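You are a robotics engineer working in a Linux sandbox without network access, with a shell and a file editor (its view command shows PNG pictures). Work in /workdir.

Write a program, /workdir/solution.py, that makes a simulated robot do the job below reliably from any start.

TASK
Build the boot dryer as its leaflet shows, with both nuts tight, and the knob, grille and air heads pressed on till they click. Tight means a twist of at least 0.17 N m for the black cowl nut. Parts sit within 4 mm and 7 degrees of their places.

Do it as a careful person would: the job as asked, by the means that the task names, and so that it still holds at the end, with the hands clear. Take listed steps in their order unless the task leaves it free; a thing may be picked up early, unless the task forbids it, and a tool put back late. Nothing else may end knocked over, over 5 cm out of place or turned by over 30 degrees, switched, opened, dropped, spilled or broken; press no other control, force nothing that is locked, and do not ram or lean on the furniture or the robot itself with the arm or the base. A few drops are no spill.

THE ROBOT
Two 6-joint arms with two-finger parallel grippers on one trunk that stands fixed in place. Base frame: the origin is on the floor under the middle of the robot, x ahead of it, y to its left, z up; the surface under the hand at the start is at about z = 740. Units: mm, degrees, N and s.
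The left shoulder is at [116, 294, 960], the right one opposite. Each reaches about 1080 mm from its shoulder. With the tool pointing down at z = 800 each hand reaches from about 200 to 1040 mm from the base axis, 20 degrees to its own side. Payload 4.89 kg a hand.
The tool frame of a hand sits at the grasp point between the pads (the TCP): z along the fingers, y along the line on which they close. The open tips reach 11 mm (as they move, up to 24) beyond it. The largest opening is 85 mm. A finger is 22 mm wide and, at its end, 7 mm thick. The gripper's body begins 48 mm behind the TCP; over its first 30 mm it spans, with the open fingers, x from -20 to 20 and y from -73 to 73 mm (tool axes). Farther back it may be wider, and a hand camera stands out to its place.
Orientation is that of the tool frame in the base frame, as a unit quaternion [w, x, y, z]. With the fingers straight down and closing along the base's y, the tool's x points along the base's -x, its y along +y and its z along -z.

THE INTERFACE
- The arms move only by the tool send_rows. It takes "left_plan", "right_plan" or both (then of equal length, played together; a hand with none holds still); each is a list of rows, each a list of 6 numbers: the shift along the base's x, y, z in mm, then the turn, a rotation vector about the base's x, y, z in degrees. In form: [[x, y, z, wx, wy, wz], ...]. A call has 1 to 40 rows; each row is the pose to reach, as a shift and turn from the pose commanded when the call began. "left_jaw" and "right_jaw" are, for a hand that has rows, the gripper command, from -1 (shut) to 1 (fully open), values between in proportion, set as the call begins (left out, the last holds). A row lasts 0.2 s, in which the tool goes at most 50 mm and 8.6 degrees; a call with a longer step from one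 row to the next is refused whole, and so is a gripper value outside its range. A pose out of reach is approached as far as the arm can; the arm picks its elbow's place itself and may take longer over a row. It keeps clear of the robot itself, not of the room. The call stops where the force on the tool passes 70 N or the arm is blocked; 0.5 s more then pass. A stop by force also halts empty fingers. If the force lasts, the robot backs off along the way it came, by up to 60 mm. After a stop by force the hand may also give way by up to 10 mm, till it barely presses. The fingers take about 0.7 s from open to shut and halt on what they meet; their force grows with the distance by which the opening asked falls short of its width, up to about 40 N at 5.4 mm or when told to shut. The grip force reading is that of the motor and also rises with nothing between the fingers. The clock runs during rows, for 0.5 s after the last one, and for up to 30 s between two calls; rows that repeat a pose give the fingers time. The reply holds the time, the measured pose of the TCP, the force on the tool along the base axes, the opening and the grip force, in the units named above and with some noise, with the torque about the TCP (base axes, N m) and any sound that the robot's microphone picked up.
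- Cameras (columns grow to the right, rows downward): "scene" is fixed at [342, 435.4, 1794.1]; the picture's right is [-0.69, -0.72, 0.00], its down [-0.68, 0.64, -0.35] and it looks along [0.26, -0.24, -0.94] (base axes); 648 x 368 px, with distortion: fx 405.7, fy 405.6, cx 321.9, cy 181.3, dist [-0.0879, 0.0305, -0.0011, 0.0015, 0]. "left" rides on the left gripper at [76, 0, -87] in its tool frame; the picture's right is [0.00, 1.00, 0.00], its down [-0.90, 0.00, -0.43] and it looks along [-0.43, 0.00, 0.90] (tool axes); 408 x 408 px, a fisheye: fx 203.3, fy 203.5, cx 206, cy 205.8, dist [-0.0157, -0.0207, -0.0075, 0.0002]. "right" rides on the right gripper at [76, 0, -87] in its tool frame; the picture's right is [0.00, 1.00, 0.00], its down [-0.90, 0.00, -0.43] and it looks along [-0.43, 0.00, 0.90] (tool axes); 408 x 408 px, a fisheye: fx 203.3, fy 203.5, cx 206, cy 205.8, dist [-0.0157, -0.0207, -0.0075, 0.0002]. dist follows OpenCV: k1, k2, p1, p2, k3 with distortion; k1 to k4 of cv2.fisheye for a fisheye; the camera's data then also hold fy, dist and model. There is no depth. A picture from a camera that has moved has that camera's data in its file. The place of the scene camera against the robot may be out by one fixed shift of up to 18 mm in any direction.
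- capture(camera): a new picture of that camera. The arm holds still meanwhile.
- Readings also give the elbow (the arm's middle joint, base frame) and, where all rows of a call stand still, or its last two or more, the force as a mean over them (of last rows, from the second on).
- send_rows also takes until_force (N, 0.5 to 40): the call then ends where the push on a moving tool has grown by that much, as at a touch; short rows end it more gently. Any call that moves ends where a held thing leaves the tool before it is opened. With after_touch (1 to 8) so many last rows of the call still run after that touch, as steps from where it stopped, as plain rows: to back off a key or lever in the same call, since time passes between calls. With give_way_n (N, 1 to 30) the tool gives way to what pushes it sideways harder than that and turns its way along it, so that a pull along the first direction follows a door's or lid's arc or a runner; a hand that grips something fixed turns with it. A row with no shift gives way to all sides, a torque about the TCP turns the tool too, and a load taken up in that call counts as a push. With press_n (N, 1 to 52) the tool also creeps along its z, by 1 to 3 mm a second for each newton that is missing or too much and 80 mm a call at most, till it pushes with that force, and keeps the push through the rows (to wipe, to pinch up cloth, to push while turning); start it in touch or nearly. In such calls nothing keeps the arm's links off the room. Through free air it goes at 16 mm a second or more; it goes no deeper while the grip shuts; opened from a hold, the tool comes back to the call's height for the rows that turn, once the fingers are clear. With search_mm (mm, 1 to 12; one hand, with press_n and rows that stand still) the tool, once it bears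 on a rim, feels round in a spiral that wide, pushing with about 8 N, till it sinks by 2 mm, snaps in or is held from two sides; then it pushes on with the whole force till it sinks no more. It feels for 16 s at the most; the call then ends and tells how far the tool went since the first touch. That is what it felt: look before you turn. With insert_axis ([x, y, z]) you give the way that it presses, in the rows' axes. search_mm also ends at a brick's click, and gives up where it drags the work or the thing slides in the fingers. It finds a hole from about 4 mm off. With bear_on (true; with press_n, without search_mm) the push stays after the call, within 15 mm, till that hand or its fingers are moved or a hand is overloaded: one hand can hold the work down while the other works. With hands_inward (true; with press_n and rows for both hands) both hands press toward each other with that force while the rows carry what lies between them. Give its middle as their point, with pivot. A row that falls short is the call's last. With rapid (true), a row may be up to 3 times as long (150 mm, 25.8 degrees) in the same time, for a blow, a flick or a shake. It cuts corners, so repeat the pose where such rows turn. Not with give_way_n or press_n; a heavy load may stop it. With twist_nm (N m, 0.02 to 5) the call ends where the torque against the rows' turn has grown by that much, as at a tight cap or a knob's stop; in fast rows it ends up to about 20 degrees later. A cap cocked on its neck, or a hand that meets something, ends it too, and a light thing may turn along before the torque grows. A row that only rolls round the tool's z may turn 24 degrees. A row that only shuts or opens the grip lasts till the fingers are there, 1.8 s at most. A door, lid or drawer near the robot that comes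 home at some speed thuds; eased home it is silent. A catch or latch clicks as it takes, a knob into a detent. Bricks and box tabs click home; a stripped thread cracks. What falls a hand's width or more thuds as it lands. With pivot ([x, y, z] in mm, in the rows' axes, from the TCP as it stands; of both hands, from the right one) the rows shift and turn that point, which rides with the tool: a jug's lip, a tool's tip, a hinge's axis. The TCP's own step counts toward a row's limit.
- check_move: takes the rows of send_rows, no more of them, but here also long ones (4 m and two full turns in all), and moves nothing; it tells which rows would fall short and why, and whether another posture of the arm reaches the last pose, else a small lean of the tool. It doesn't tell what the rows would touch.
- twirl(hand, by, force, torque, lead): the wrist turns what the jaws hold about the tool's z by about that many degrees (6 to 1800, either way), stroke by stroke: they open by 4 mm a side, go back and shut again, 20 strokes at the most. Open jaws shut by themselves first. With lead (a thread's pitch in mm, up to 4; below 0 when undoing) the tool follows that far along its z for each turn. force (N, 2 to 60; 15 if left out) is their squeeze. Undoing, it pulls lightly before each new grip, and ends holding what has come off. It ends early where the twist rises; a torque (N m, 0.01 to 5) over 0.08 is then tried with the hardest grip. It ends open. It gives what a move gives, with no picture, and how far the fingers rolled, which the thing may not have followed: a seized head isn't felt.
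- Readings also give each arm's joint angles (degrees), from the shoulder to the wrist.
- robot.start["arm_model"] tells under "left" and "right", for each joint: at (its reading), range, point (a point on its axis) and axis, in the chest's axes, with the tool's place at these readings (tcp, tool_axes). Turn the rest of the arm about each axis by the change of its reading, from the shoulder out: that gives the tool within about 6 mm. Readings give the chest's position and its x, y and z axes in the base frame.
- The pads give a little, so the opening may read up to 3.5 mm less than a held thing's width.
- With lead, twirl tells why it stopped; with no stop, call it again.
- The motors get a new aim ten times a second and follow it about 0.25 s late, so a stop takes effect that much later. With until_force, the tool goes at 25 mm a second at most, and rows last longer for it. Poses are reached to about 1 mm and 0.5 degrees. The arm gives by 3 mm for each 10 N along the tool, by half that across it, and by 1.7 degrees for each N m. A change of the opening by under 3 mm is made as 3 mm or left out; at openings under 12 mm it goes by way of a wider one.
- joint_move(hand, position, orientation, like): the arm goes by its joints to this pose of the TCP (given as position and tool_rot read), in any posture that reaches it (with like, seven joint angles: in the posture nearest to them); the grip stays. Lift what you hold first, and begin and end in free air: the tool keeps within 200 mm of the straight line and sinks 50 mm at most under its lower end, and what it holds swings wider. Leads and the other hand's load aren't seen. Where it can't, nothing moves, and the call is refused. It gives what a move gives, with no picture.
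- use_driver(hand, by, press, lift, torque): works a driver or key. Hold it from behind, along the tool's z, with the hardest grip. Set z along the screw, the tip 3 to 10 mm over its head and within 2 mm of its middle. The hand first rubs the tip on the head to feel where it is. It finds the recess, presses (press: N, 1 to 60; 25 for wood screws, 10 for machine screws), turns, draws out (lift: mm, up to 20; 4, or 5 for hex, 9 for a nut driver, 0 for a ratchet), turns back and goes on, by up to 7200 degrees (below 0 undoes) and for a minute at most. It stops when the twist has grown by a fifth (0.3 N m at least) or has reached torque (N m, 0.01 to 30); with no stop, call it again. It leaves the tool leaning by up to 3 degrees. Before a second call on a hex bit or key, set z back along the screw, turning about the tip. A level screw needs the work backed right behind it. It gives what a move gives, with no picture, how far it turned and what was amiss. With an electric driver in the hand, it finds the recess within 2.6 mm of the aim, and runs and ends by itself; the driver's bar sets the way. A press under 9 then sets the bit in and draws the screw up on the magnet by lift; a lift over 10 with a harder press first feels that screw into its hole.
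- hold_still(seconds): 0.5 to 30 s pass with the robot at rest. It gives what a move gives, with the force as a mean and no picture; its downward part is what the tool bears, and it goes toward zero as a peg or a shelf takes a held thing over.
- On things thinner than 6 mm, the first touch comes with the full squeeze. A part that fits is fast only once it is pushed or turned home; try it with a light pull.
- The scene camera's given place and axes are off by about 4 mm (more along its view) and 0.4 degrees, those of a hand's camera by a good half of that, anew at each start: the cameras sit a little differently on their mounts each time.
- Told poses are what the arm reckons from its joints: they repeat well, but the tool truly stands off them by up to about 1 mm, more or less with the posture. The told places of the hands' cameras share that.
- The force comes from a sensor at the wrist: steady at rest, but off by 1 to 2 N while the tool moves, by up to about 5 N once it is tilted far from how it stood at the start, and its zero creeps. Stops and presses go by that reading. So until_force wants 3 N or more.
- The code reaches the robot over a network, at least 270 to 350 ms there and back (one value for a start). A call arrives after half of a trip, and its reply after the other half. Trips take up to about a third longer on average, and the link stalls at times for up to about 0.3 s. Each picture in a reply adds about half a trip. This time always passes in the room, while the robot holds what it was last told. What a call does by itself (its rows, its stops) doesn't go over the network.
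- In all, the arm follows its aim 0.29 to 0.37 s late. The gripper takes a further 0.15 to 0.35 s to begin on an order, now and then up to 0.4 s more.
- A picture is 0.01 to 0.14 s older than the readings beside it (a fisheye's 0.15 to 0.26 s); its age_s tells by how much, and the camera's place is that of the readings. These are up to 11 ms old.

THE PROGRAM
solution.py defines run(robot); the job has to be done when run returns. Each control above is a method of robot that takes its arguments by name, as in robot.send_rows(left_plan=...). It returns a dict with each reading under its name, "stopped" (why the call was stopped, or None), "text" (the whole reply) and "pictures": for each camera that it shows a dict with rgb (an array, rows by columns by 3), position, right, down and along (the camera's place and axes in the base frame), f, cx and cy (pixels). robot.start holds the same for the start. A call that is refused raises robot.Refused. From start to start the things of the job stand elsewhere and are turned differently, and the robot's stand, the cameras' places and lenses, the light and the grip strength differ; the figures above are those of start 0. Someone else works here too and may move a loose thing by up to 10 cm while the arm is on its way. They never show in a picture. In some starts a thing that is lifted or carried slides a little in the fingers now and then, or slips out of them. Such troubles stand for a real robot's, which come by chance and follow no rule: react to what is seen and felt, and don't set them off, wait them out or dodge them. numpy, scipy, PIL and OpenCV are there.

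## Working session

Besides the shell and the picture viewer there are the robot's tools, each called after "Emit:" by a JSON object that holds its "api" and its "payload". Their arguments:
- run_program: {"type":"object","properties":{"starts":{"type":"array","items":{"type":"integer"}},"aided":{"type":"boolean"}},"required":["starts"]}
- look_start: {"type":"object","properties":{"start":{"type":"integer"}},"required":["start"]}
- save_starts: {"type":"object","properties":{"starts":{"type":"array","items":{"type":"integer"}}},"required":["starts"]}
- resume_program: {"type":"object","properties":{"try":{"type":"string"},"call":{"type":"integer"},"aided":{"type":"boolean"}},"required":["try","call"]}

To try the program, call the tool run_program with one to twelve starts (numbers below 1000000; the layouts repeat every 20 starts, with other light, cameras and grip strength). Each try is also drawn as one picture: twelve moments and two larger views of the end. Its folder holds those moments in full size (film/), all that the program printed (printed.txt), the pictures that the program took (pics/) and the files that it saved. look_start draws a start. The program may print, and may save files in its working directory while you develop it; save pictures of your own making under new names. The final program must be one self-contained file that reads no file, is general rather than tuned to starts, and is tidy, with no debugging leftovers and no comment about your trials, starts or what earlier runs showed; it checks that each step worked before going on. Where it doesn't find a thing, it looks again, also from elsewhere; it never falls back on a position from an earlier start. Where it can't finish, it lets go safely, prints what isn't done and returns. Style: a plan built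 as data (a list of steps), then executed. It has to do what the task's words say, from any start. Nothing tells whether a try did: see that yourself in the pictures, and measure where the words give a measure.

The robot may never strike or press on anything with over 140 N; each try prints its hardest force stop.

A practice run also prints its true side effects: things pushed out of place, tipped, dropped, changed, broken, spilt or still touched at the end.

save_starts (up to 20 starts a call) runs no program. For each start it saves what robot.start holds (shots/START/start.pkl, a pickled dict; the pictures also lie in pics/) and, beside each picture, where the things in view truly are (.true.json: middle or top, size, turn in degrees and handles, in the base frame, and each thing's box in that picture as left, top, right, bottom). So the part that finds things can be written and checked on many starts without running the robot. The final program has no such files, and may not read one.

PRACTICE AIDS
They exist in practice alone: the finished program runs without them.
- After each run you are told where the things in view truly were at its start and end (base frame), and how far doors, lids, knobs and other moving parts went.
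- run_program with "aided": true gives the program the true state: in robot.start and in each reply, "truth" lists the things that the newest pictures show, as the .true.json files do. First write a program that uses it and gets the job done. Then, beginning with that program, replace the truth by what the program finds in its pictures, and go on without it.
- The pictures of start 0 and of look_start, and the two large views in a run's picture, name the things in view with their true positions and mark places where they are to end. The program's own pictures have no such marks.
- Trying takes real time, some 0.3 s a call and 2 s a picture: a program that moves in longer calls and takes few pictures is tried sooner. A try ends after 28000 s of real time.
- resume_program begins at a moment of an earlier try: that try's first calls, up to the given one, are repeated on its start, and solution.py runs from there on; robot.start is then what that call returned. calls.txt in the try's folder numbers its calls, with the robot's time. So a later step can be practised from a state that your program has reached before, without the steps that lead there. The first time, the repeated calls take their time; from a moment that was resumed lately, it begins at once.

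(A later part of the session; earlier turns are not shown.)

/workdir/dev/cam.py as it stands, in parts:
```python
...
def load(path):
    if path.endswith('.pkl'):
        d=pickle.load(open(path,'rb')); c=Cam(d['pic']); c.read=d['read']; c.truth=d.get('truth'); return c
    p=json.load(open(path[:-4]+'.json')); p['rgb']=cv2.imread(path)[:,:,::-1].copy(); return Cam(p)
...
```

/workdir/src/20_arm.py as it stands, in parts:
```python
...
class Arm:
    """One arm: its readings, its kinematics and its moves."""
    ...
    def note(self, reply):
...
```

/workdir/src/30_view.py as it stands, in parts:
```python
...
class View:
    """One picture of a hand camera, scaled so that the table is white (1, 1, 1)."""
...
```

Emit:
{"api": "run_program", "payload": {"starts": [6,7,8,9,10,11,12,13], "aided": true}}

```text
start 6: the program ran to its end; ended at 45 s after 34 calls; force stops 0; side effects: none; picture: runs/010_start6/film.png
truly, at the start (base frame, mm): fan wheel middle [476.0, 212.0, 747.0], turned -149.0 degrees; fan cowl middle [478.0, 344.0, 757.0], turned 94.0 degrees; dust filter middle [474.0, 110.0, 748.0], turned -99.0 degrees; cedar cartridge middle [706.0, 531.0, 761.0], turned 1.0 degrees; long air tube middle [617.0, 390.0, 810.0], turned 62.0 degrees; cedar cartridge middle [543.0, -163.0, 761.0], turned -123.0 degrees; long air tube middle [596.0, -118.0, 810.0], turned 112.0 degrees; cedar cartridge middle [764.0, 390.0, 761.0], turned 156.0 degrees; short air tube middle [720.0, 392.0, 785.0], turned 93.0 degrees; cedar cartridge middle [799.0, 117.0, 761.0], turned 169.0 degrees; short air tube middle [891.0, -34.0, 785.0], turned 137.0 degrees; fan grille middle [537.0, -19.0, 749.0], turned -50.0 degrees; heat knob middle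 [560.0, 421.0, 749.0], turned -88.0 degrees; black cowl nut middle [802.0, 508.0, 747.0], turned 89.0 degrees; black cowl nut middle [460.0, -39.0, 747.0], turned -27.0 degrees; air head middle [682.0, 454.0, 762.0], turned 51.0 degrees
truly, at the end (base frame, mm): fan wheel middle [476.0, 212.0, 747.0], turned -149.0 degrees; fan cowl middle [478.0, 344.0, 757.0], turned 94.0 degrees; dust filter middle [474.0, 110.0, 748.0], turned -99.0 degrees; cedar cartridge middle [706.0, 531.0, 761.0], turned 1.0 degrees; long air tube middle [617.0, 390.0, 810.0], turned 62.0 degrees; cedar cartridge middle [543.0, -163.0, 761.0], turned -123.0 degrees; long air tube middle [596.0, -118.0, 810.0], turned 112.0 degrees; cedar cartridge middle [764.0, 390.0, 761.0], turned 156.0 degrees; short air tube middle [720.0, 392.0, 785.0], turned 93.0 degrees; cedar cartridge middle [799.0, 117.0, 761.0], turned 169.0 degrees; short air tube middle [891.0, -34.0, 785.0], turned 137.0 degrees; fan grille middle [537.0, -19.0, 749.0], turned -50.0 degrees; heat knob middle [560.0, 421.0, 749.0], turned -88.0 degrees; black cowl nut middle [802.0, 508.0, 747.0], turned 89.0 degrees; black cowl nut middle [460.0, -39.0, 747.0], turned -27.0 degrees; air head middle [682.0, 454.0, 762.0], turned 51.0 degrees
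[668. 200. 740.] 3.0000000000000004 0.6251765101085452

start 7: the program ran to its end; ended at 42 s after 34 calls; force stops 0; side effects: none; picture: runs/010_start7/film.png
truly, at the start (base frame, mm): fan wheel middle [573.0, -56.0, 747.0], turned -159.0 degrees; fan cowl middle [381.0, 187.0, 757.0], turned -97.0 degrees; dust filter middle [300.0, 139.0, 748.0], turned -110.0 degrees; cedar cartridge middle [418.0, 423.0, 761.0], turned 134.0 degrees; long air tube middle [647.0, 503.0, 810.0], turned -172.0 degrees; cedar cartridge middle [480.0, -211.0, 761.0], turned -132.0 degrees; long air tube middle [312.0, -208.0, 810.0], turned 103.0 degrees; cedar cartridge middle [568.0, 518.0, 761.0], turned 42.0 degrees; short air tube middle [546.0, 347.0, 785.0], turned -112.0 degrees; cedar cartridge middle [303.0, -110.0, 761.0], turned 156.0 degrees; short air tube middle [396.0, -67.0, 785.0], turned 113.0 degrees; fan grille middle [310.0, -13.0, 749.0], turned 43.0 degrees; heat knob middle [404.0, 334.0, 749.0], turned 41.0 degrees; black cowl nut middle [460.0, 339.0, 747.0], turned -104.0 degrees; black cowl nut middle [407.0, -143.0, 747.0], turned 96.0 degrees; air head middle [571.0, 464.0, 762.0], turned -90.0 degrees
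truly, at the end (base frame, mm): fan wheel middle [573.0, -56.0, 747.0], turned -159.0 degrees; fan cowl middle [381.0, 187.0, 757.0], turned -97.0 degrees; dust filter middle [300.0, 139.0, 748.0], turned -110.0 degrees; cedar cartridge middle [418.0, 423.0, 761.0], turned 134.0 degrees; long air tube middle [647.0, 503.0, 810.0], turned -172.0 degrees; cedar cartridge middle [480.0, -211.0, 761.0], turned -132.0 degrees; long air tube middle [312.0, -208.0, 810.0], turned 103.0 degrees; cedar cartridge middle [568.0, 518.0, 761.0], turned 42.0 degrees; short air tube middle [546.0, 347.0, 785.0], turned -112.0 degrees; cedar cartridge middle [303.0, -110.0, 761.0], turned 156.0 degrees; short air tube middle [396.0, -67.0, 785.0], turned 113.0 degrees; fan grille middle [310.0, -13.0, 749.0], turned 43.0 degrees; heat knob middle [404.0, 334.0, 749.0], turned 41.0 degrees; black cowl nut middle [460.0, 339.0, 747.0], turned -104.0 degrees; black cowl nut middle [407.0, -143.0, 747.0], turned 96.0 degrees; air head middle [571.0, 464.0, 762.0], turned -90.0 degrees
[524. 152. 740.] 0.0 0.7879694373926961

start 8: the program ran to its end; ended at 43 s after 34 calls; force stops 0; side effects: none; picture: runs/010_start8/film.png
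truly, at the start (base frame, mm): fan wheel middle [396.0, -170.0, 747.0], turned 79.0 degrees; fan cowl middle [467.0, 163.0, 757.0], turned -96.0 degrees; dust filter middle [494.0, 9.0, 748.0], turned -19.0 degrees; cedar cartridge middle [420.0, 470.0, 761.0], turned 174.0 degrees; long air tube middle [757.0, 463.0, 810.0], turned 3.0 degrees; cedar cartridge middle [741.0, 75.0, 761.0], turned -1.0 degrees; long air tube middle [509.0, -74.0, 810.0], turned 34.0 degrees; cedar cartridge middle [455.0, 308.0, 761.0], turned 100.0 degrees; short air tube middle [708.0, 349.0, 785.0], turned -120.0 degrees; cedar cartridge middle [562.0, -183.0, 761.0], turned -97.0 degrees; short air tube middle [728.0, -126.0, 785.0], turned 52.0 degrees; fan grille middle [416.0, 17.0, 749.0], turned 168.0 degrees; heat knob middle [525.0, 328.0, 749.0], turned 107.0 degrees; black cowl nut middle [652.0, 461.0, 747.0], turned -97.0 degrees; black cowl nut middle [503.0, -137.0, 747.0], turned -143.0 degrees; air head middle [481.0, 529.0, 762.0], turned -99.0 degrees
truly, at the end (base frame, mm): fan wheel middle [396.0, -170.0, 747.0], turned 79.0 degrees; fan cowl middle [467.0, 163.0, 757.0], turned -96.0 degrees; dust filter middle [494.0, 9.0, 748.0], turned -19.0 degrees; cedar cartridge middle [420.0, 470.0, 761.0], turned 174.0 degrees; long air tube middle [757.0, 463.0, 810.0], turned 3.0 degrees; cedar cartridge middle [741.0, 75.0, 761.0], turned -1.0 degrees; long air tube middle [509.0, -74.0, 810.0], turned 34.0 degrees; cedar cartridge middle [455.0, 308.0, 761.0], turned 100.0 degrees; short air tube middle [708.0, 349.0, 785.0], turned -120.0 degrees; cedar cartridge middle [562.0, -183.0, 761.0], turned -97.0 degrees; short air tube middle [728.0, -126.0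, 785.0], turned 52.0 degrees; fan grille middle [416.0, 17.0, 749.0], turned 168.0 degrees; heat knob middle [525.0, 328.0, 749.0], turned 107.0 degrees; black cowl nut middle [652.0, 461.0, 747.0], turned -97.0 degrees; black cowl nut middle [503.0, -137.0, 747.0], turned -143.0 degrees; air head middle [481.0, 529.0, 762.0], turned -99.0 degrees
[616. 160. 740.] -6.000000000000001 0.5263736322122297

start 9: the program ran to its end; ended at 45 s after 34 calls; force stops 0; side effects: none; picture: runs/010_start9/film.png
truly, at the start (base frame, mm): fan wheel middle [411.0, 383.0, 747.0], turned 130.0 degrees; fan cowl middle [361.0, 160.0, 757.0], turned 96.0 degrees; dust filter middle [389.0, 622.0, 748.0], turned 88.0 degrees; cedar cartridge middle [609.0, 490.0, 761.0], turned -7.0 degrees; long air tube middle [492.0, 452.0, 810.0], turned -96.0 degrees; cedar cartridge middle [654.0, 60.0, 761.0], turned -106.0 degrees; long air tube middle [510.0, -86.0, 810.0], turned 165.0 degrees; cedar cartridge middle [382.0, 533.0, 761.0], turned -148.0 degrees; short air tube middle [637.0, 443.0, 785.0], turned 57.0 degrees; cedar cartridge middle [656.0, -81.0, 761.0], turned -173.0 degrees; short air tube middle [725.0, -18.0, 785.0], turned 72.0 degrees; fan grille middle [425.0, 33.0, 749.0], turned -86.0 degrees; heat knob middle [687.0, 505.0, 749.0], turned -23.0 degrees; black cowl nut middle [599.0, 633.0, 747.0], turned 129.0 degrees; black cowl nut middle [364.0, -67.0, 747.0], turned 55.0 degrees; air head middle [402.0, 456.0, 762.0], turned -81.0 degrees
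truly, at the end (base frame, mm): fan wheel middle [411.0, 383.0, 747.0], turned 130.0 degrees; fan cowl middle [361.0, 160.0, 757.0], turned 96.0 degrees; dust filter middle [389.0, 622.0, 748.0], turned 88.0 degrees; cedar cartridge middle [609.0, 490.0, 761.0], turned -7.0 degrees; long air tube middle [492.0, 452.0, 810.0], turned -96.0 degrees; cedar cartridge middle [654.0, 60.0, 761.0], turned -106.0 degrees; long air tube middle [510.0, -86.0, 810.0], turned 165.0 degrees; short air tube middle [637.0, 443.0, 785.0], turned 57.0 degrees; cedar cartridge middle [656.0, -81.0, 761.0], turned -173.0 degrees; short air tube middle [725.0, -18.0, 785.0], turned 72.0 degrees; fan grille middle [425.0, 33.0, 749.0], turned -86.0 degrees; heat knob middle [687.0, 505.0, 749.0], turned -23.0 degrees; black cowl nut middle [599.0, 633.0, 747.0], turned 129.0 degrees; black cowl nut middle [364.0, -67.0, 747.0], turned 55.0 degrees; air head middle [402.0, 456.0, 762.0], turned -81.0 degrees; air head middle [522.0, 23.0, 762.0], turned -170.0 degrees
[548. 252. 740.] 6.000000000000001 0.5569552566783857

start 10: the program ran to its end; ended at 40 s after 34 calls; force stops 0; side effects: none; picture: runs/010_start10/film.png
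truly, at the start (base frame, mm): fan wheel middle [613.0, -166.0, 747.0], turned -3.0 degrees; fan cowl middle [269.0, 274.0, 757.0], turned 107.0 degrees; dust filter middle [360.0, 96.0, 748.0], turned 2.0 degrees; cedar cartridge middle [410.0, 237.0, 761.0], turned -26.0 degrees; long air tube middle [506.0, 389.0, 810.0], turned -86.0 degrees; cedar cartridge middle [313.0, 53.0, 761.0], turned -78.0 degrees; long air tube middle [335.0, -140.0, 810.0], turned 136.0 degrees; cedar cartridge middle [395.0, 145.0, 761.0], turned -2.0 degrees; short air tube middle [639.0, 504.0, 785.0], turned -65.0 degrees; cedar cartridge middle [303.0, -14.0, 761.0], turned -151.0 degrees; short air tube middle [514.0, -89.0, 785.0], turned 6.0 degrees; fan grille middle [369.0, -29.0, 749.0], turned -89.0 degrees; heat knob middle [494.0, 513.0, 749.0], turned -47.0 degrees; black cowl nut middle [303.0, 504.0, 747.0], turned 167.0 degrees; black cowl nut middle [352.0, 206.0, 747.0], turned 145.0 degrees; air head middle [378.0, 393.0, 762.0], turned 163.0 degrees
truly, at the end (base frame, mm): fan wheel middle [613.0, -166.0, 747.0], turned -3.0 degrees; fan cowl middle [269.0, 274.0, 757.0], turned 107.0 degrees; dust filter middle [360.0, 96.0, 748.0], turned 2.0 degrees; cedar cartridge middle [410.0, 237.0, 761.0], turned -26.0 degrees; long air tube middle [506.0, 389.0, 810.0], turned -86.0 degrees; cedar cartridge middle [313.0, 53.0, 761.0], turned -78.0 degrees; long air tube middle [335.0, -140.0, 810.0], turned 136.0 degrees; cedar cartridge middle [395.0, 145.0, 761.0], turned -2.0 degrees; short air tube middle [639.0, 504.0, 785.0], turned -65.0 degrees; cedar cartridge middle [303.0, -14.0, 761.0], turned -151.0 degrees; short air tube middle [514.0, -89.0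, 785.0], turned 6.0 degrees; fan grille middle [369.0, -29.0, 749.0], turned -89.0 degrees; heat knob middle [494.0, 513.0, 749.0], turned -47.0 degrees; black cowl nut middle [352.0, 206.0, 747.0], turned 145.0 degrees; air head middle [378.0, 393.0, 762.0], turned 163.0 degrees; air head middle [446.0, -109.0, 762.0], turned 73.0 degrees
[524. 148. 740.] 0.0 0.7034640562971037

start 11: the program ran to its end; ended at 44 s after 34 calls; force stops 0; side effects: none; picture: runs/010_start11/film.png
truly, at the start (base frame, mm): fan wheel middle [371.0, -146.0, 747.0], turned 115.0 degrees; fan cowl middle [430.0, 190.0, 757.0], turned -83.0 degrees; dust filter middle [415.0, 52.0, 748.0], turned 51.0 degrees; cedar cartridge middle [347.0, 392.0, 761.0], turned -70.0 degrees; long air tube middle [519.0, 462.0, 810.0], turned 147.0 degrees; cedar cartridge middle [348.0, 69.0, 761.0], turned -164.0 degrees; long air tube middle [488.0, -85.0, 810.0], turned 145.0 degrees; cedar cartridge middle [450.0, 405.0, 761.0], turned -61.0 degrees; short air tube middle [633.0, 453.0, 785.0], turned -137.0 degrees; cedar cartridge middle [707.0, 206.0, 761.0], turned -130.0 degrees; short air tube middle [451.0, -18.0, 785.0], turned 78.0 degrees; fan grille middle [659.0, -21.0, 749.0], turned -3.0 degrees; heat knob middle [395.0, 349.0, 749.0], turned -16.0 degrees; black cowl nut middle [662.0, 395.0, 747.0], turned -38.0 degrees; black cowl nut middle [526.0, -142.0, 747.0], turned -138.0 degrees; air head middle [696.0, 524.0, 762.0], turned -165.0 degrees
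truly, at the end (base frame, mm): fan wheel middle [371.0, -146.0, 747.0], turned 115.0 degrees; fan cowl middle [430.0, 190.0, 757.0], turned -83.0 degrees; dust filter middle [415.0, 52.0, 748.0], turned 51.0 degrees; cedar cartridge middle [347.0, 392.0, 761.0], turned -70.0 degrees; long air tube middle [519.0, 462.0, 810.0], turned 147.0 degrees; cedar cartridge middle [348.0, 69.0, 761.0], turned -164.0 degrees; long air tube middle [488.0, -85.0, 810.0], turned 145.0 degrees; cedar cartridge middle [450.0, 405.0, 761.0], turned -61.0 degrees; short air tube middle [633.0, 453.0, 785.0], turned -137.0 degrees; cedar cartridge middle [707.0, 206.0, 761.0], turned -130.0 degrees; short air tube middle [451.0, -18.0, 785.0], turned 78.0 degrees; fan grille middle [659.0, -21.0, 749.0], turned -3.0 degrees; heat knob middle [395.0, 349.0, 749.0], turned -16.0 degrees; black cowl nut middle [662.0, 395.0, 747.0], turned -38.0 degrees; black cowl nut middle [526.0, -142.0, 747.0], turned -138.0 degrees; air head middle [696.0, 524.0, 762.0], turned -165.0 degrees
[576. 200. 740.] 0.0 0.7256984751761371

start 12: the program ran to its end; ended at 44 s after 34 calls; force stops 0; side effects: none; picture: runs/010_start12/film.png
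truly, at the start (base frame, mm): fan wheel middle [400.0, -67.0, 747.0], turned -148.0 degrees; fan cowl middle [360.0, 148.0, 757.0], turned -143.0 degrees; dust filter middle [360.0, 294.0, 748.0], turned -7.0 degrees; cedar cartridge middle [488.0, 517.0, 761.0], turned -19.0 degrees; long air tube middle [592.0, 368.0, 810.0], turned 137.0 degrees; cedar cartridge middle [697.0, 126.0, 761.0], turned 0.0 degrees; long air tube middle [539.0, -70.0, 810.0], turned -169.0 degrees; cedar cartridge middle [440.0, 336.0, 761.0], turned 14.0 degrees; short air tube middle [370.0, 362.0, 785.0], turned 52.0 degrees; cedar cartridge middle [619.0, -167.0, 761.0], turned -153.0 degrees; short air tube middle [614.0, -99.0, 785.0], turned -73.0 degrees; fan grille middle [374.0, -159.0, 749.0], turned 114.0 degrees; heat knob middle [649.0, 453.0, 749.0], turned 39.0 degrees; black cowl nut middle [642.0, 379.0, 747.0], turned -85.0 degrees; black cowl nut middle [478.0, -133.0, 747.0], turned 73.0 degrees; air head middle [527.0, 368.0, 762.0], turned 35.0 degrees
truly, at the end (base frame, mm): fan wheel middle [400.0, -67.0, 747.0], turned -148.0 degrees; fan cowl middle [360.0, 148.0, 757.0], turned -143.0 degrees; dust filter middle [360.0, 294.0, 748.0], turned -7.0 degrees; cedar cartridge middle [488.0, 517.0, 761.0], turned -19.0 degrees; long air tube middle [592.0, 368.0, 810.0], turned 137.0 degrees; cedar cartridge middle [697.0, 126.0, 761.0], turned 0.0 degrees; long air tube middle [539.0, -70.0, 810.0], turned -169.0 degrees; cedar cartridge middle [440.0, 336.0, 761.0], turned 14.0 degrees; short air tube middle [370.0, 362.0, 785.0], turned 52.0 degrees; cedar cartridge middle [619.0, -167.0, 761.0], turned -153.0 degrees; short air tube middle [614.0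, -99.0, 785.0], turned -73.0 degrees; fan grille middle [374.0, -159.0, 749.0], turned 114.0 degrees; heat knob middle [649.0, 453.0, 749.0], turned 39.0 degrees; black cowl nut middle [642.0, 379.0, 747.0], turned -85.0 degrees; black cowl nut middle [478.0, -133.0, 747.0], turned 73.0 degrees; air head middle [527.0, 368.0, 762.0], turned 35.0 degrees
[568. 152. 740.] 3.0000000000000004 0.7274560864990414

start 13: the program ran to its end; ended at 45 s after 34 calls; force stops 0; side effects: none; picture: runs/010_start13/film.png
truly, at the start (base frame, mm): fan wheel middle [512.0, -58.0, 747.0], turned -140.0 degrees; fan cowl middle [368.0, 135.0, 757.0], turned -89.0 degrees; dust filter middle [369.0, 286.0, 748.0], turned 20.0 degrees; cedar cartridge middle [324.0, 382.0, 761.0], turned 34.0 degrees; long air tube middle [439.0, 437.0, 810.0], turned 57.0 degrees; cedar cartridge middle [293.0, 81.0, 761.0], turned -35.0 degrees; long air tube middle [605.0, -114.0, 810.0], turned 55.0 degrees; cedar cartridge middle [292.0, 488.0, 761.0], turned 112.0 degrees; short air tube middle [696.0, 452.0, 785.0], turned -173.0 degrees; cedar cartridge middle [296.0, 36.0, 761.0], turned 164.0 degrees; short air tube middle [446.0, -19.0, 785.0], turned -90.0 degrees; fan grille middle [421.0, -149.0, 749.0], turned 12.0 degrees; heat knob middle [420.0, 546.0, 749.0], turned 52.0 degrees; black cowl nut middle [540.0, 597.0, 747.0], turned -159.0 degrees; black cowl nut middle [502.0, 21.0, 747.0], turned -143.0 degrees; air head middle [314.0, 538.0, 762.0], turned -3.0 degrees
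truly, at the end (base frame, mm): fan wheel middle [512.0, -58.0, 747.0], turned -140.0 degrees; fan cowl middle [368.0, 135.0, 757.0], turned -89.0 degrees; dust filter middle [369.0, 286.0, 748.0], turned 20.0 degrees; cedar cartridge middle [324.0, 382.0, 761.0], turned 34.0 degrees; long air tube middle [439.0, 437.0, 810.0], turned 57.0 degrees; cedar cartridge middle [293.0, 81.0, 761.0], turned -35.0 degrees; long air tube middle [605.0, -114.0, 810.0], turned 55.0 degrees; cedar cartridge middle [292.0, 488.0, 761.0], turned 112.0 degrees; short air tube middle [696.0, 452.0, 785.0], turned -173.0 degrees; cedar cartridge middle [296.0, 36.0, 761.0], turned 164.0 degrees; short air tube middle [446.0, -19.0, 785.0], turned -90.0 degrees; fan grille middle [421.0, -149.0, 749.0], turned 12.0 degrees; heat knob middle [420.0, 546.0, 749.0], turned 52.0 degrees; black cowl nut middle [540.0, 597.0, 747.0], turned -159.0 degrees; black cowl nut middle [502.0, 21.0, 747.0], turned -143.0 degrees; air head middle [314.0, 538.0, 762.0], turned -3.0 degrees
[520. 200. 740.] 3.0000000000000004 0.7458345241195328
```

Emit:
{"api": "run_program", "payload": {"starts": [14,15,16,17,18,19], "aided": true}}

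```text
start 14: the program ran to its end; ended at 44 s after 34 calls; force stops 0; side effects: none; picture: runs/011_start14/film.png
truly, at the start (base frame, mm): fan wheel middle [784.0, -37.0, 747.0], turned 34.0 degrees; fan cowl middle [401.0, 216.0, 757.0], turned -113.0 degrees; dust filter middle [437.0, 392.0, 748.0], turned -102.0 degrees; cedar cartridge middle [359.0, 480.0, 761.0], turned 156.0 degrees; long air tube middle [428.0, 530.0, 810.0], turned 180.0 degrees; cedar cartridge middle [701.0, -49.0, 761.0], turned -56.0 degrees; long air tube middle [517.0, -62.0, 810.0], turned 177.0 degrees; cedar cartridge middle [679.0, 482.0, 761.0], turned -98.0 degrees; short air tube middle [442.0, 455.0, 785.0], turned -162.0 degrees; cedar cartridge middle [623.0, -127.0, 761.0], turned 100.0 degrees; short air tube middle [445.0, -156.0, 785.0], turned -48.0 degrees; fan grille middle [403.0, 83.0, 749.0], turned -167.0 degrees; heat knob middle [501.0, 483.0, 749.0], turned -92.0 degrees; black cowl nut middle [568.0, 566.0, 747.0], turned 169.0 degrees; black cowl nut middle [445.0, -15.0, 747.0], turned -109.0 degrees; air head middle [349.0, 376.0, 762.0], turned -31.0 degrees
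truly, at the end (base frame, mm): fan wheel middle [784.0, -37.0, 747.0], turned 34.0 degrees; fan cowl middle [401.0, 216.0, 757.0], turned -113.0 degrees; dust filter middle [437.0, 392.0, 748.0], turned -102.0 degrees; cedar cartridge middle [359.0, 480.0, 761.0], turned 156.0 degrees; long air tube middle [428.0, 530.0, 810.0], turned 180.0 degrees; cedar cartridge middle [701.0, -49.0, 761.0], turned -56.0 degrees; long air tube middle [517.0, -62.0, 810.0], turned 177.0 degrees; cedar cartridge middle [679.0, 482.0, 761.0], turned -98.0 degrees; short air tube middle [442.0, 455.0, 785.0], turned -162.0 degrees; cedar cartridge middle [623.0, -127.0, 761.0], turned 100.0 degrees; short air tube middle [445.0, -156.0, 785.0], turned -48.0 degrees; fan grille middle [403.0, 83.0, 749.0], turned -167.0 degrees; heat knob middle [501.0, 483.0, 749.0], turned -92.0 degrees; black cowl nut middle [568.0, 566.0, 747.0], turned 169.0 degrees; black cowl nut middle [445.0, -15.0, 747.0], turned -109.0 degrees; air head middle [349.0, 376.0, 762.0], turned -31.0 degrees
[568. 200. 740.] 3.0000000000000004 0.808329145252915

start 15: the program ran to its end; ended at 43 s after 34 calls; force stops 0; side effects: none; picture: runs/011_start15/film.png
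truly, at the start (base frame, mm): fan wheel middle [563.0, -73.0, 747.0], turned 137.0 degrees; fan cowl middle [472.0, 290.0, 757.0], turned -56.0 degrees; dust filter middle [531.0, 508.0, 748.0], turned 176.0 degrees; cedar cartridge middle [435.0, 476.0, 761.0], turned -76.0 degrees; long air tube middle [625.0, 569.0, 810.0], turned 107.0 degrees; cedar cartridge middle [696.0, -96.0, 761.0], turned 74.0 degrees; long air tube middle [588.0, 34.0, 810.0], turned 95.0 degrees; cedar cartridge middle [599.0, 485.0, 761.0], turned 111.0 degrees; short air tube middle [851.0, 457.0, 785.0], turned -153.0 degrees; cedar cartridge middle [543.0, 112.0, 761.0], turned -133.0 degrees; short air tube middle [537.0, 6.0, 785.0], turned 107.0 degrees; fan grille middle [461.0, 46.0, 749.0], turned 17.0 degrees; heat knob middle [525.0, 417.0, 749.0], turned 31.0 degrees; black cowl nut middle [542.0, 590.0, 747.0], turned -7.0 degrees; black cowl nut middle [807.0, -99.0, 747.0], turned -61.0 degrees; air head middle [712.0, 447.0, 762.0], turned 47.0 degrees
truly, at the end (base frame, mm): fan wheel middle [563.0, -73.0, 747.0], turned 137.0 degrees; fan cowl middle [472.0, 290.0, 757.0], turned -56.0 degrees; dust filter middle [531.0, 508.0, 748.0], turned 176.0 degrees; cedar cartridge middle [435.0, 476.0, 761.0], turned -76.0 degrees; long air tube middle [625.0, 569.0, 810.0], turned 107.0 degrees; cedar cartridge middle [696.0, -96.0, 761.0], turned 74.0 degrees; long air tube middle [588.0, 34.0, 810.0], turned 95.0 degrees; cedar cartridge middle [599.0, 485.0, 761.0], turned 111.0 degrees; short air tube middle [851.0, 457.0, 785.0], turned -153.0 degrees; cedar cartridge middle [543.0, 112.0, 761.0], turned -133.0 degrees; short air tube middle [537.0, 6.0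, 785.0], turned 107.0 degrees; fan grille middle [461.0, 46.0, 749.0], turned 17.0 degrees; heat knob middle [525.0, 417.0, 749.0], turned 31.0 degrees; black cowl nut middle [542.0, 590.0, 747.0], turned -7.0 degrees; black cowl nut middle [807.0, -99.0, 747.0], turned -61.0 degrees; air head middle [712.0, 447.0, 762.0], turned 47.0 degrees
[652. 248. 740.] 0.0 0.5314192330777084

start 16: the program ran to its end; ended at 43 s after 34 calls; force stops 0; side effects: none; picture: runs/011_start16/film.png
truly, at the start (base frame, mm): fan wheel middle [393.0, 12.0, 747.0], turned 165.0 degrees; fan cowl middle [369.0, 184.0, 757.0], turned 127.0 degrees; dust filter middle [432.0, 352.0, 748.0], turned -24.0 degrees; cedar cartridge middle [727.0, 575.0, 761.0], turned -173.0 degrees; long air tube middle [581.0, 394.0, 810.0], turned -157.0 degrees; cedar cartridge middle [514.0, -95.0, 761.0], turned -84.0 degrees; long air tube middle [647.0, -100.0, 810.0], turned 15.0 degrees; cedar cartridge middle [464.0, 440.0, 761.0], turned -11.0 degrees; short air tube middle [433.0, 498.0, 785.0], turned 15.0 degrees; cedar cartridge middle [452.0, -86.0, 761.0], turned -70.0 degrees; short air tube middle [573.0, -122.0, 785.0], turned -33.0 degrees; fan grille middle [497.0, -18.0, 749.0], turned 15.0 degrees; heat knob middle [358.0, 545.0, 749.0], turned -17.0 degrees; black cowl nut middle [511.0, 475.0, 747.0], turned -26.0 degrees; black cowl nut middle [399.0, -45.0, 747.0], turned -21.0 degrees; air head middle [485.0, 564.0, 762.0], turned 144.0 degrees
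truly, at the end (base frame, mm): fan wheel middle [393.0, 12.0, 747.0], turned 165.0 degrees; fan cowl middle [369.0, 184.0, 757.0], turned 127.0 degrees; dust filter middle [432.0, 352.0, 748.0], turned -24.0 degrees; cedar cartridge middle [727.0, 575.0, 761.0], turned -173.0 degrees; long air tube middle [581.0, 394.0, 810.0], turned -157.0 degrees; cedar cartridge middle [514.0, -95.0, 761.0], turned -84.0 degrees; long air tube middle [647.0, -100.0, 810.0], turned 15.0 degrees; cedar cartridge middle [464.0, 440.0, 761.0], turned -11.0 degrees; short air tube middle [433.0, 498.0, 785.0], turned 15.0 degrees; cedar cartridge middle [452.0, -86.0, 761.0], turned -70.0 degrees; short air tube middle [573.0, -122.0, 785.0], turned -33.0 degrees; fan grille middle [497.0, -18.0, 749.0], turned 15.0 degrees; heat knob middle [358.0, 545.0, 749.0], turned -17.0 degrees; black cowl nut middle [511.0, 475.0, 747.0], turned -26.0 degrees; black cowl nut middle [399.0, -45.0, 747.0], turned -21.0 degrees; air head middle [485.0, 564.0, 762.0], turned 144.0 degrees
[576. 204. 740.] 0.0 0.617724474232949

start 17: the program ran to its end; ended at 45 s after 34 calls; force stops 0; side effects: none; picture: runs/011_start17/film.png
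truly, at the start (base frame, mm): fan wheel middle [583.0, -62.0, 747.0], turned -89.0 degrees; fan cowl middle [531.0, 227.0, 757.0], turned -88.0 degrees; dust filter middle [733.0, 364.0, 748.0], turned 91.0 degrees; cedar cartridge middle [444.0, 297.0, 761.0], turned 128.0 degrees; long air tube middle [457.0, 236.0, 810.0], turned -79.0 degrees; cedar cartridge middle [449.0, -21.0, 761.0], turned -120.0 degrees; long air tube middle [868.0, -109.0, 810.0], turned -124.0 degrees; cedar cartridge middle [709.0, 442.0, 761.0], turned 1.0 degrees; short air tube middle [509.0, 359.0, 785.0], turned 38.0 degrees; cedar cartridge middle [612.0, -118.0, 761.0], turned 144.0 degrees; short air tube middle [471.0, -198.0, 785.0], turned -33.0 degrees; fan grille middle [514.0, 13.0, 749.0], turned 92.0 degrees; heat knob middle [620.0, 371.0, 749.0], turned 21.0 degrees; black cowl nut middle [579.0, 476.0, 747.0], turned -116.0 degrees; black cowl nut middle [710.0, -40.0, 747.0], turned 114.0 degrees; air head middle [455.0, 464.0, 762.0], turned 17.0 degrees
truly, at the end (base frame, mm): fan wheel middle [583.0, -62.0, 747.0], turned -89.0 degrees; fan cowl middle [531.0, 227.0, 757.0], turned -88.0 degrees; dust filter middle [733.0, 364.0, 748.0], turned 91.0 degrees; cedar cartridge middle [444.0, 297.0, 761.0], turned 128.0 degrees; long air tube middle [457.0, 236.0, 810.0], turned -79.0 degrees; cedar cartridge middle [449.0, -21.0, 761.0], turned -120.0 degrees; long air tube middle [868.0, -109.0, 810.0], turned -124.0 degrees; cedar cartridge middle [709.0, 442.0, 761.0], turned 1.0 degrees; short air tube middle [509.0, 359.0, 785.0], turned 38.0 degrees; cedar cartridge middle [612.0, -118.0, 761.0], turned 144.0 degrees; short air tube middle [471.0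, -198.0, 785.0], turned -33.0 degrees; fan grille middle [514.0, 13.0, 749.0], turned 92.0 degrees; heat knob middle [620.0, 371.0, 749.0], turned 21.0 degrees; black cowl nut middle [579.0, 476.0, 747.0], turned -116.0 degrees; black cowl nut middle [710.0, -40.0, 747.0], turned 114.0 degrees; air head middle [500.0, 91.0, 762.0], turned -91.0 degrees
[664. 152. 740.] 0.0 0.617064766167735

start 18: the program ran to its end; ended at 45 s after 34 calls; force stops 0; side effects: none; picture: runs/011_start18/film.png
truly, at the start (base frame, mm): fan wheel middle [443.0, 74.0, 747.0], turned 98.0 degrees; fan cowl middle [532.0, 138.0, 757.0], turned -83.0 degrees; dust filter middle [447.0, 259.0, 748.0], turned 114.0 degrees; cedar cartridge middle [526.0, 302.0, 761.0], turned -175.0 degrees; long air tube middle [532.0, 543.0, 810.0], turned 98.0 degrees; cedar cartridge middle [512.0, 251.0, 761.0], turned -42.0 degrees; long air tube middle [657.0, -82.0, 810.0], turned 153.0 degrees; cedar cartridge middle [785.0, 378.0, 761.0], turned -6.0 degrees; short air tube middle [788.0, 500.0, 785.0], turned -41.0 degrees; cedar cartridge middle [791.0, 15.0, 761.0], turned 95.0 degrees; short air tube middle [757.0, -46.0, 785.0], turned 51.0 degrees; fan grille middle [567.0, -68.0, 749.0], turned -9.0 degrees; heat knob middle [598.0, 536.0, 749.0], turned 13.0 degrees; black cowl nut middle [687.0, 583.0, 747.0], turned 62.0 degrees; black cowl nut middle [804.0, 158.0, 747.0], turned 105.0 degrees; air head middle [521.0, 447.0, 762.0], turned 79.0 degrees
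truly, at the end (base frame, mm): fan wheel middle [443.0, 74.0, 747.0], turned 98.0 degrees; fan cowl middle [532.0, 138.0, 757.0], turned -83.0 degrees; dust filter middle [447.0, 259.0, 748.0], turned 114.0 degrees; cedar cartridge middle [526.0, 302.0, 761.0], turned -175.0 degrees; long air tube middle [532.0, 543.0, 810.0], turned 98.0 degrees; cedar cartridge middle [512.0, 251.0, 761.0], turned -42.0 degrees; long air tube middle [657.0, -82.0, 810.0], turned 153.0 degrees; cedar cartridge middle [785.0, 378.0, 761.0], turned -6.0 degrees; short air tube middle [788.0, 500.0, 785.0], turned -41.0 degrees; cedar cartridge middle [791.0, 15.0, 761.0], turned 95.0 degrees; short air tube middle [757.0, -46.0, 785.0], turned 51.0 degrees; fan grille middle [567.0, -68.0, 749.0], turned -9.0 degrees; heat knob middle [598.0, 536.0, 749.0], turned 13.0 degrees; black cowl nut middle [687.0, 583.0, 747.0], turned 62.0 degrees; black cowl nut middle [804.0, 158.0, 747.0], turned 105.0 degrees; air head middle [521.0, 447.0, 762.0], turned 79.0 degrees
[648. 252. 740.] 0.0 0.5126904324620662

start 19: the program ran to its end; ended at 41 s after 34 calls; force stops 0; side effects: none; picture: runs/011_start19/film.png
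truly, at the start (base frame, mm): fan wheel middle [703.0, -34.0, 747.0], turned 129.0 degrees; fan cowl middle [470.0, -103.0, 757.0], turned -4.0 degrees; dust filter middle [536.0, 360.0, 748.0], turned 24.0 degrees; cedar cartridge middle [682.0, 389.0, 761.0], turned 79.0 degrees; long air tube middle [703.0, 463.0, 810.0], turned 19.0 degrees; cedar cartridge middle [604.0, -168.0, 761.0], turned -164.0 degrees; long air tube middle [788.0, 228.0, 810.0], turned -58.0 degrees; cedar cartridge middle [482.0, 284.0, 761.0], turned 36.0 degrees; short air tube middle [685.0, 542.0, 785.0], turned -175.0 degrees; cedar cartridge middle [753.0, -127.0, 761.0], turned 30.0 degrees; short air tube middle [545.0, 152.0, 785.0], turned -88.0 degrees; fan grille middle [508.0, 51.0, 749.0], turned 142.0 degrees; heat knob middle [470.0, 568.0, 749.0], turned 48.0 degrees; black cowl nut middle [510.0, 230.0, 747.0], turned 93.0 degrees; black cowl nut middle [805.0, -63.0, 747.0], turned 68.0 degrees; air head middle [763.0, 496.0, 762.0], turned -12.0 degrees
truly, at the end (base frame, mm): fan wheel middle [703.0, -34.0, 747.0], turned 129.0 degrees; fan cowl middle [470.0, -103.0, 757.0], turned -4.0 degrees; dust filter middle [536.0, 360.0, 748.0], turned 24.0 degrees; cedar cartridge middle [682.0, 389.0, 761.0], turned 79.0 degrees; long air tube middle [703.0, 463.0, 810.0], turned 19.0 degrees; cedar cartridge middle [604.0, -168.0, 761.0], turned -164.0 degrees; long air tube middle [788.0, 228.0, 810.0], turned -58.0 degrees; cedar cartridge middle [482.0, 284.0, 761.0], turned 36.0 degrees; short air tube middle [685.0, 542.0, 785.0], turned -175.0 degrees; cedar cartridge middle [753.0, -127.0, 761.0], turned 30.0 degrees; short air tube middle [545.0, 152.0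, 785.0], turned -88.0 degrees; fan grille middle [508.0, 51.0, 749.0], turned 142.0 degrees; heat knob middle [470.0, 568.0, 749.0], turned 48.0 degrees; black cowl nut middle [510.0, 230.0, 747.0], turned 93.0 degrees; black cowl nut middle [805.0, -63.0, 747.0], turned 68.0 degrees; air head middle [763.0, 496.0, 762.0], turned -12.0 degrees
[648. 204. 740.] 3.0000000000000004 0.5599909382298599
```

```bash
cd /workdir && mkdir -p data && for s in $(seq 0 19); do ln -sfn $(ls -d $PWD/runs/0{09,10,11}_start$s 2>/dev/null) data/$s; done; ls data/0/ ; cat > dev/off.py <<'E'
"""offline loading of saved views"""
import glob,pickle,sys,os,time
src=''.join(open(f).read() for f in sorted(glob.glob('/workdir/src/*.py')))
exec(compile(src,'/workdir/.all.py','exec')); open('/workdir/.all.py','w').write(src)
class Fake:
    def __init__(s,start): s.start=start
def arms(k):
    r=Fake(pickle.load(open(f'/workdir/shots/{k%20}/start.pkl','rb'))); return {s:Arm(r,s) for s in('left','right')},r
def loadv(path,A):
    d=pickle.load(open(path,'rb')); a=A[d.get('side','left')]; a.note(d['read']); v=View(d['pic'],a); v.truth=d.get('truth'); v.raw=d['pic']['rgb']; v.name=os.path.basename(path); return v
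def survey(k):
    A,r=arms(k); st=[View(r.start['pictures'][s],A[s]) for s in A]
    for v,s in zip(st,A): v.raw=r.start['pictures'][s]['rgb']; v.truth=None
    return A,st,[loadv(f'/workdir/data/{k}/s{i}.pkl',A) for i in range(11)]
def truths(vs):
    T={}
    for v in vs:
        for t in v.truth or []: T[(t['name'],tuple(t['centre']))]=t
    return list(T.values())
def tile(ims,n,path):
    h=max(i.shape[0] for i in ims); w=max(i.shape[1] for i in ims)
    out=np.zeros((h*((len(ims)+n-1)//n),w*n,3),np.uint8)
    for k,i in enumerate(ims): out[k//n*h:k//n*h+i.shape[0],k%n*w:k%n*w+i.shape[1]]=i
    cv2.imwrite(path,out)
def show(rgb,gain=220): return np.clip(rgb*gain,0,255).astype(np.uint8)[:,:,::-1].copy()
E
cat > dev/t6.py <<'E'
from off import *
A,st,vs=survey(5)
tile([v.raw[:,:,::-1] for v in vs+st[:1]],4,'/workdir/pics/a.png')
for k in range(20):
    A,st,vs=survey(k); T=truths(vs); print(k,len(T),[(t['name'],t['centre']) for t in T if t['name'] not in ('fan wheel','fan cowl','dust filter','cedar cartridge','long air tube','short air tube','fan grille','heat knob','black cowl nut','air head')][:3],sum(t['name']=='air head' for t in T))
print(T[0])
E
cd dev && python t6.py
```

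```text
calls.txt
film
film.png
pics
printed.txt
s0.pkl
s1.pkl
s10.pkl
s2.pkl
s3.pkl
s4.pkl
s5.pkl
s6.pkl
s7.pkl
s8.pkl
s9.pkl
solution.py
0 17 [] 2
1 18 [] 3
2 16 [] 1
3 16 [] 1
4 16 [] 1
5 16 [] 1
6 16 [] 1
7 16 [] 1
8 16 [] 1
9 18 [] 3
10 17 [] 2
11 16 [] 1
12 16 [] 1
13 16 [] 1
14 16 [] 1
15 17 [] 2
16 17 [] 2
17 16 [] 1
18 16 [] 1
19 16 [] 1
{'name': 'fan wheel', 'centre': [703.0, -34.0, 747.0], 'size': [38.0, 38.0, 14.0], 'yaw': 129.0, 'tilt': 0, 'foot_top_z': [740.0, 754.0]}
```

View /workdir/pics/a.png

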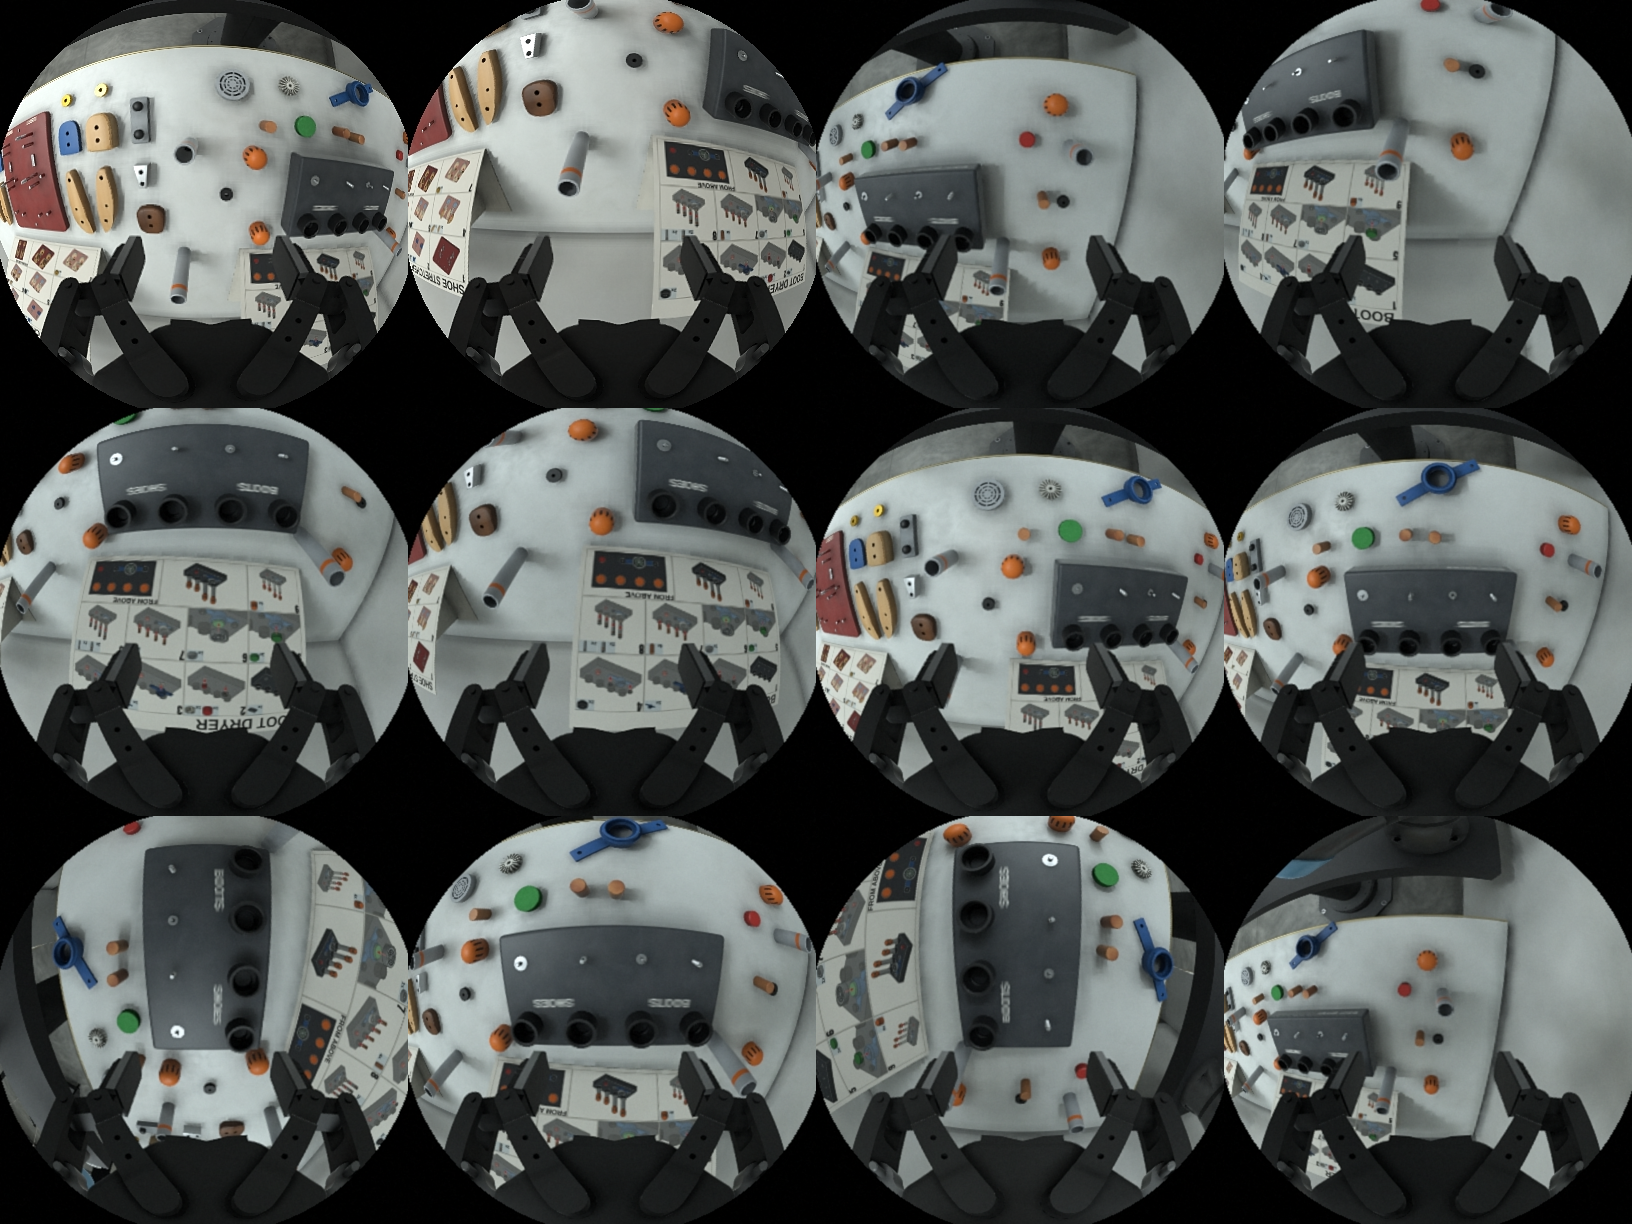

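```bash
cd /workdir/dev && ls ../runs/00[5678]_start0/*.pkl | sed 's/.*runs.//' | tr '\n' ' ' && cat > t7.py <<'E'
from off import *
A,_=arms(0)
L=[('005','knob'),('005','wheel'),('005','cowl'),('006','nut'),('008','filter'),('008','grille'),('008','cart'),('008','tube'),('008','head')]
ims=[]
for suf in ('held','over'):
  ims=[]
  for r,n in L:
    f=f'/workdir/runs/{r}_start0/{n}_{suf}.pkl'
    if not os.path.exists(f): continue
    v=loadv(f,A); ims.append(cv2.resize(show(v.rgb,230)[130:320,111:301],None,fx=2.8,fy=2.8,interpolation=cv2.INTER_CUBIC))
  tile(ims,3,f'/workdir/pics/{suf}.png')
E
python t7.py
```

```text
005_start0/cowl_done.pkl 005_start0/cowl_held.pkl 005_start0/cowl_in.pkl 005_start0/cowl_over.pkl 005_start0/cowl_pre.pkl 005_start0/knob_done.pkl 005_start0/knob_held.pkl 005_start0/knob_in.pkl 005_start0/knob_over.pkl 005_start0/knob_pre.pkl 005_start0/nut_held.pkl 005_start0/nut_in.pkl 005_start0/nut_over.pkl 005_start0/nut_pre.pkl 005_start0/nut_tw.pkl 005_start0/wheel_done.pkl 005_start0/wheel_held.pkl 005_start0/wheel_in.pkl 005_start0/wheel_over.pkl 005_start0/wheel_pre.pkl 006_start0/nut_held.pkl 006_start0/nut_in.pkl 006_start0/nut_over.pkl 006_start0/nut_pre.pkl 006_start0/nut_tw.pkl 006_start0/nut_tw2.pkl 007_start0/arm.pkl 007_start0/g0_0.pkl 007_start0/g0_40.pkl 007_start0/g0_85.pkl 007_start0/g90_0.pkl 007_start0/g90_40.pkl 007_start0/g90_85.pkl 007_start0/nut_tw2.pkl 007_start0/own_0.pkl 007_start0/own_40.pkl 007_start0/own_85.pkl 008_start0/cart_done.pkl 008_start0/cart_held.pkl 008_start0/cart_in.pkl 008_start0/cart_over.pkl 008_start0/cart_pre.pkl 008_start0/filter_done.pkl 008_start0/filter_held.pkl 008_start0/filter_in.pkl 008_start0/filter_over.pkl 008_start0/filter_pre.pkl 008_start0/grille_done.pkl 008_start0/grille_held.pkl 008_start0/grille_in.pkl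 008_start0/grille_over.pkl 008_start0/grille_pre.pkl 008_start0/head_done.pkl 008_start0/head_held.pkl 008_start0/head_in.pkl 008_start0/head_over.pkl 008_start0/head_pre.pkl 008_start0/tube_done.pkl 008_start0/tube_held.pkl 008_start0/tube_in.pkl 008_start0/tube_over.pkl 008_start0/tube_pre.pkl 
```

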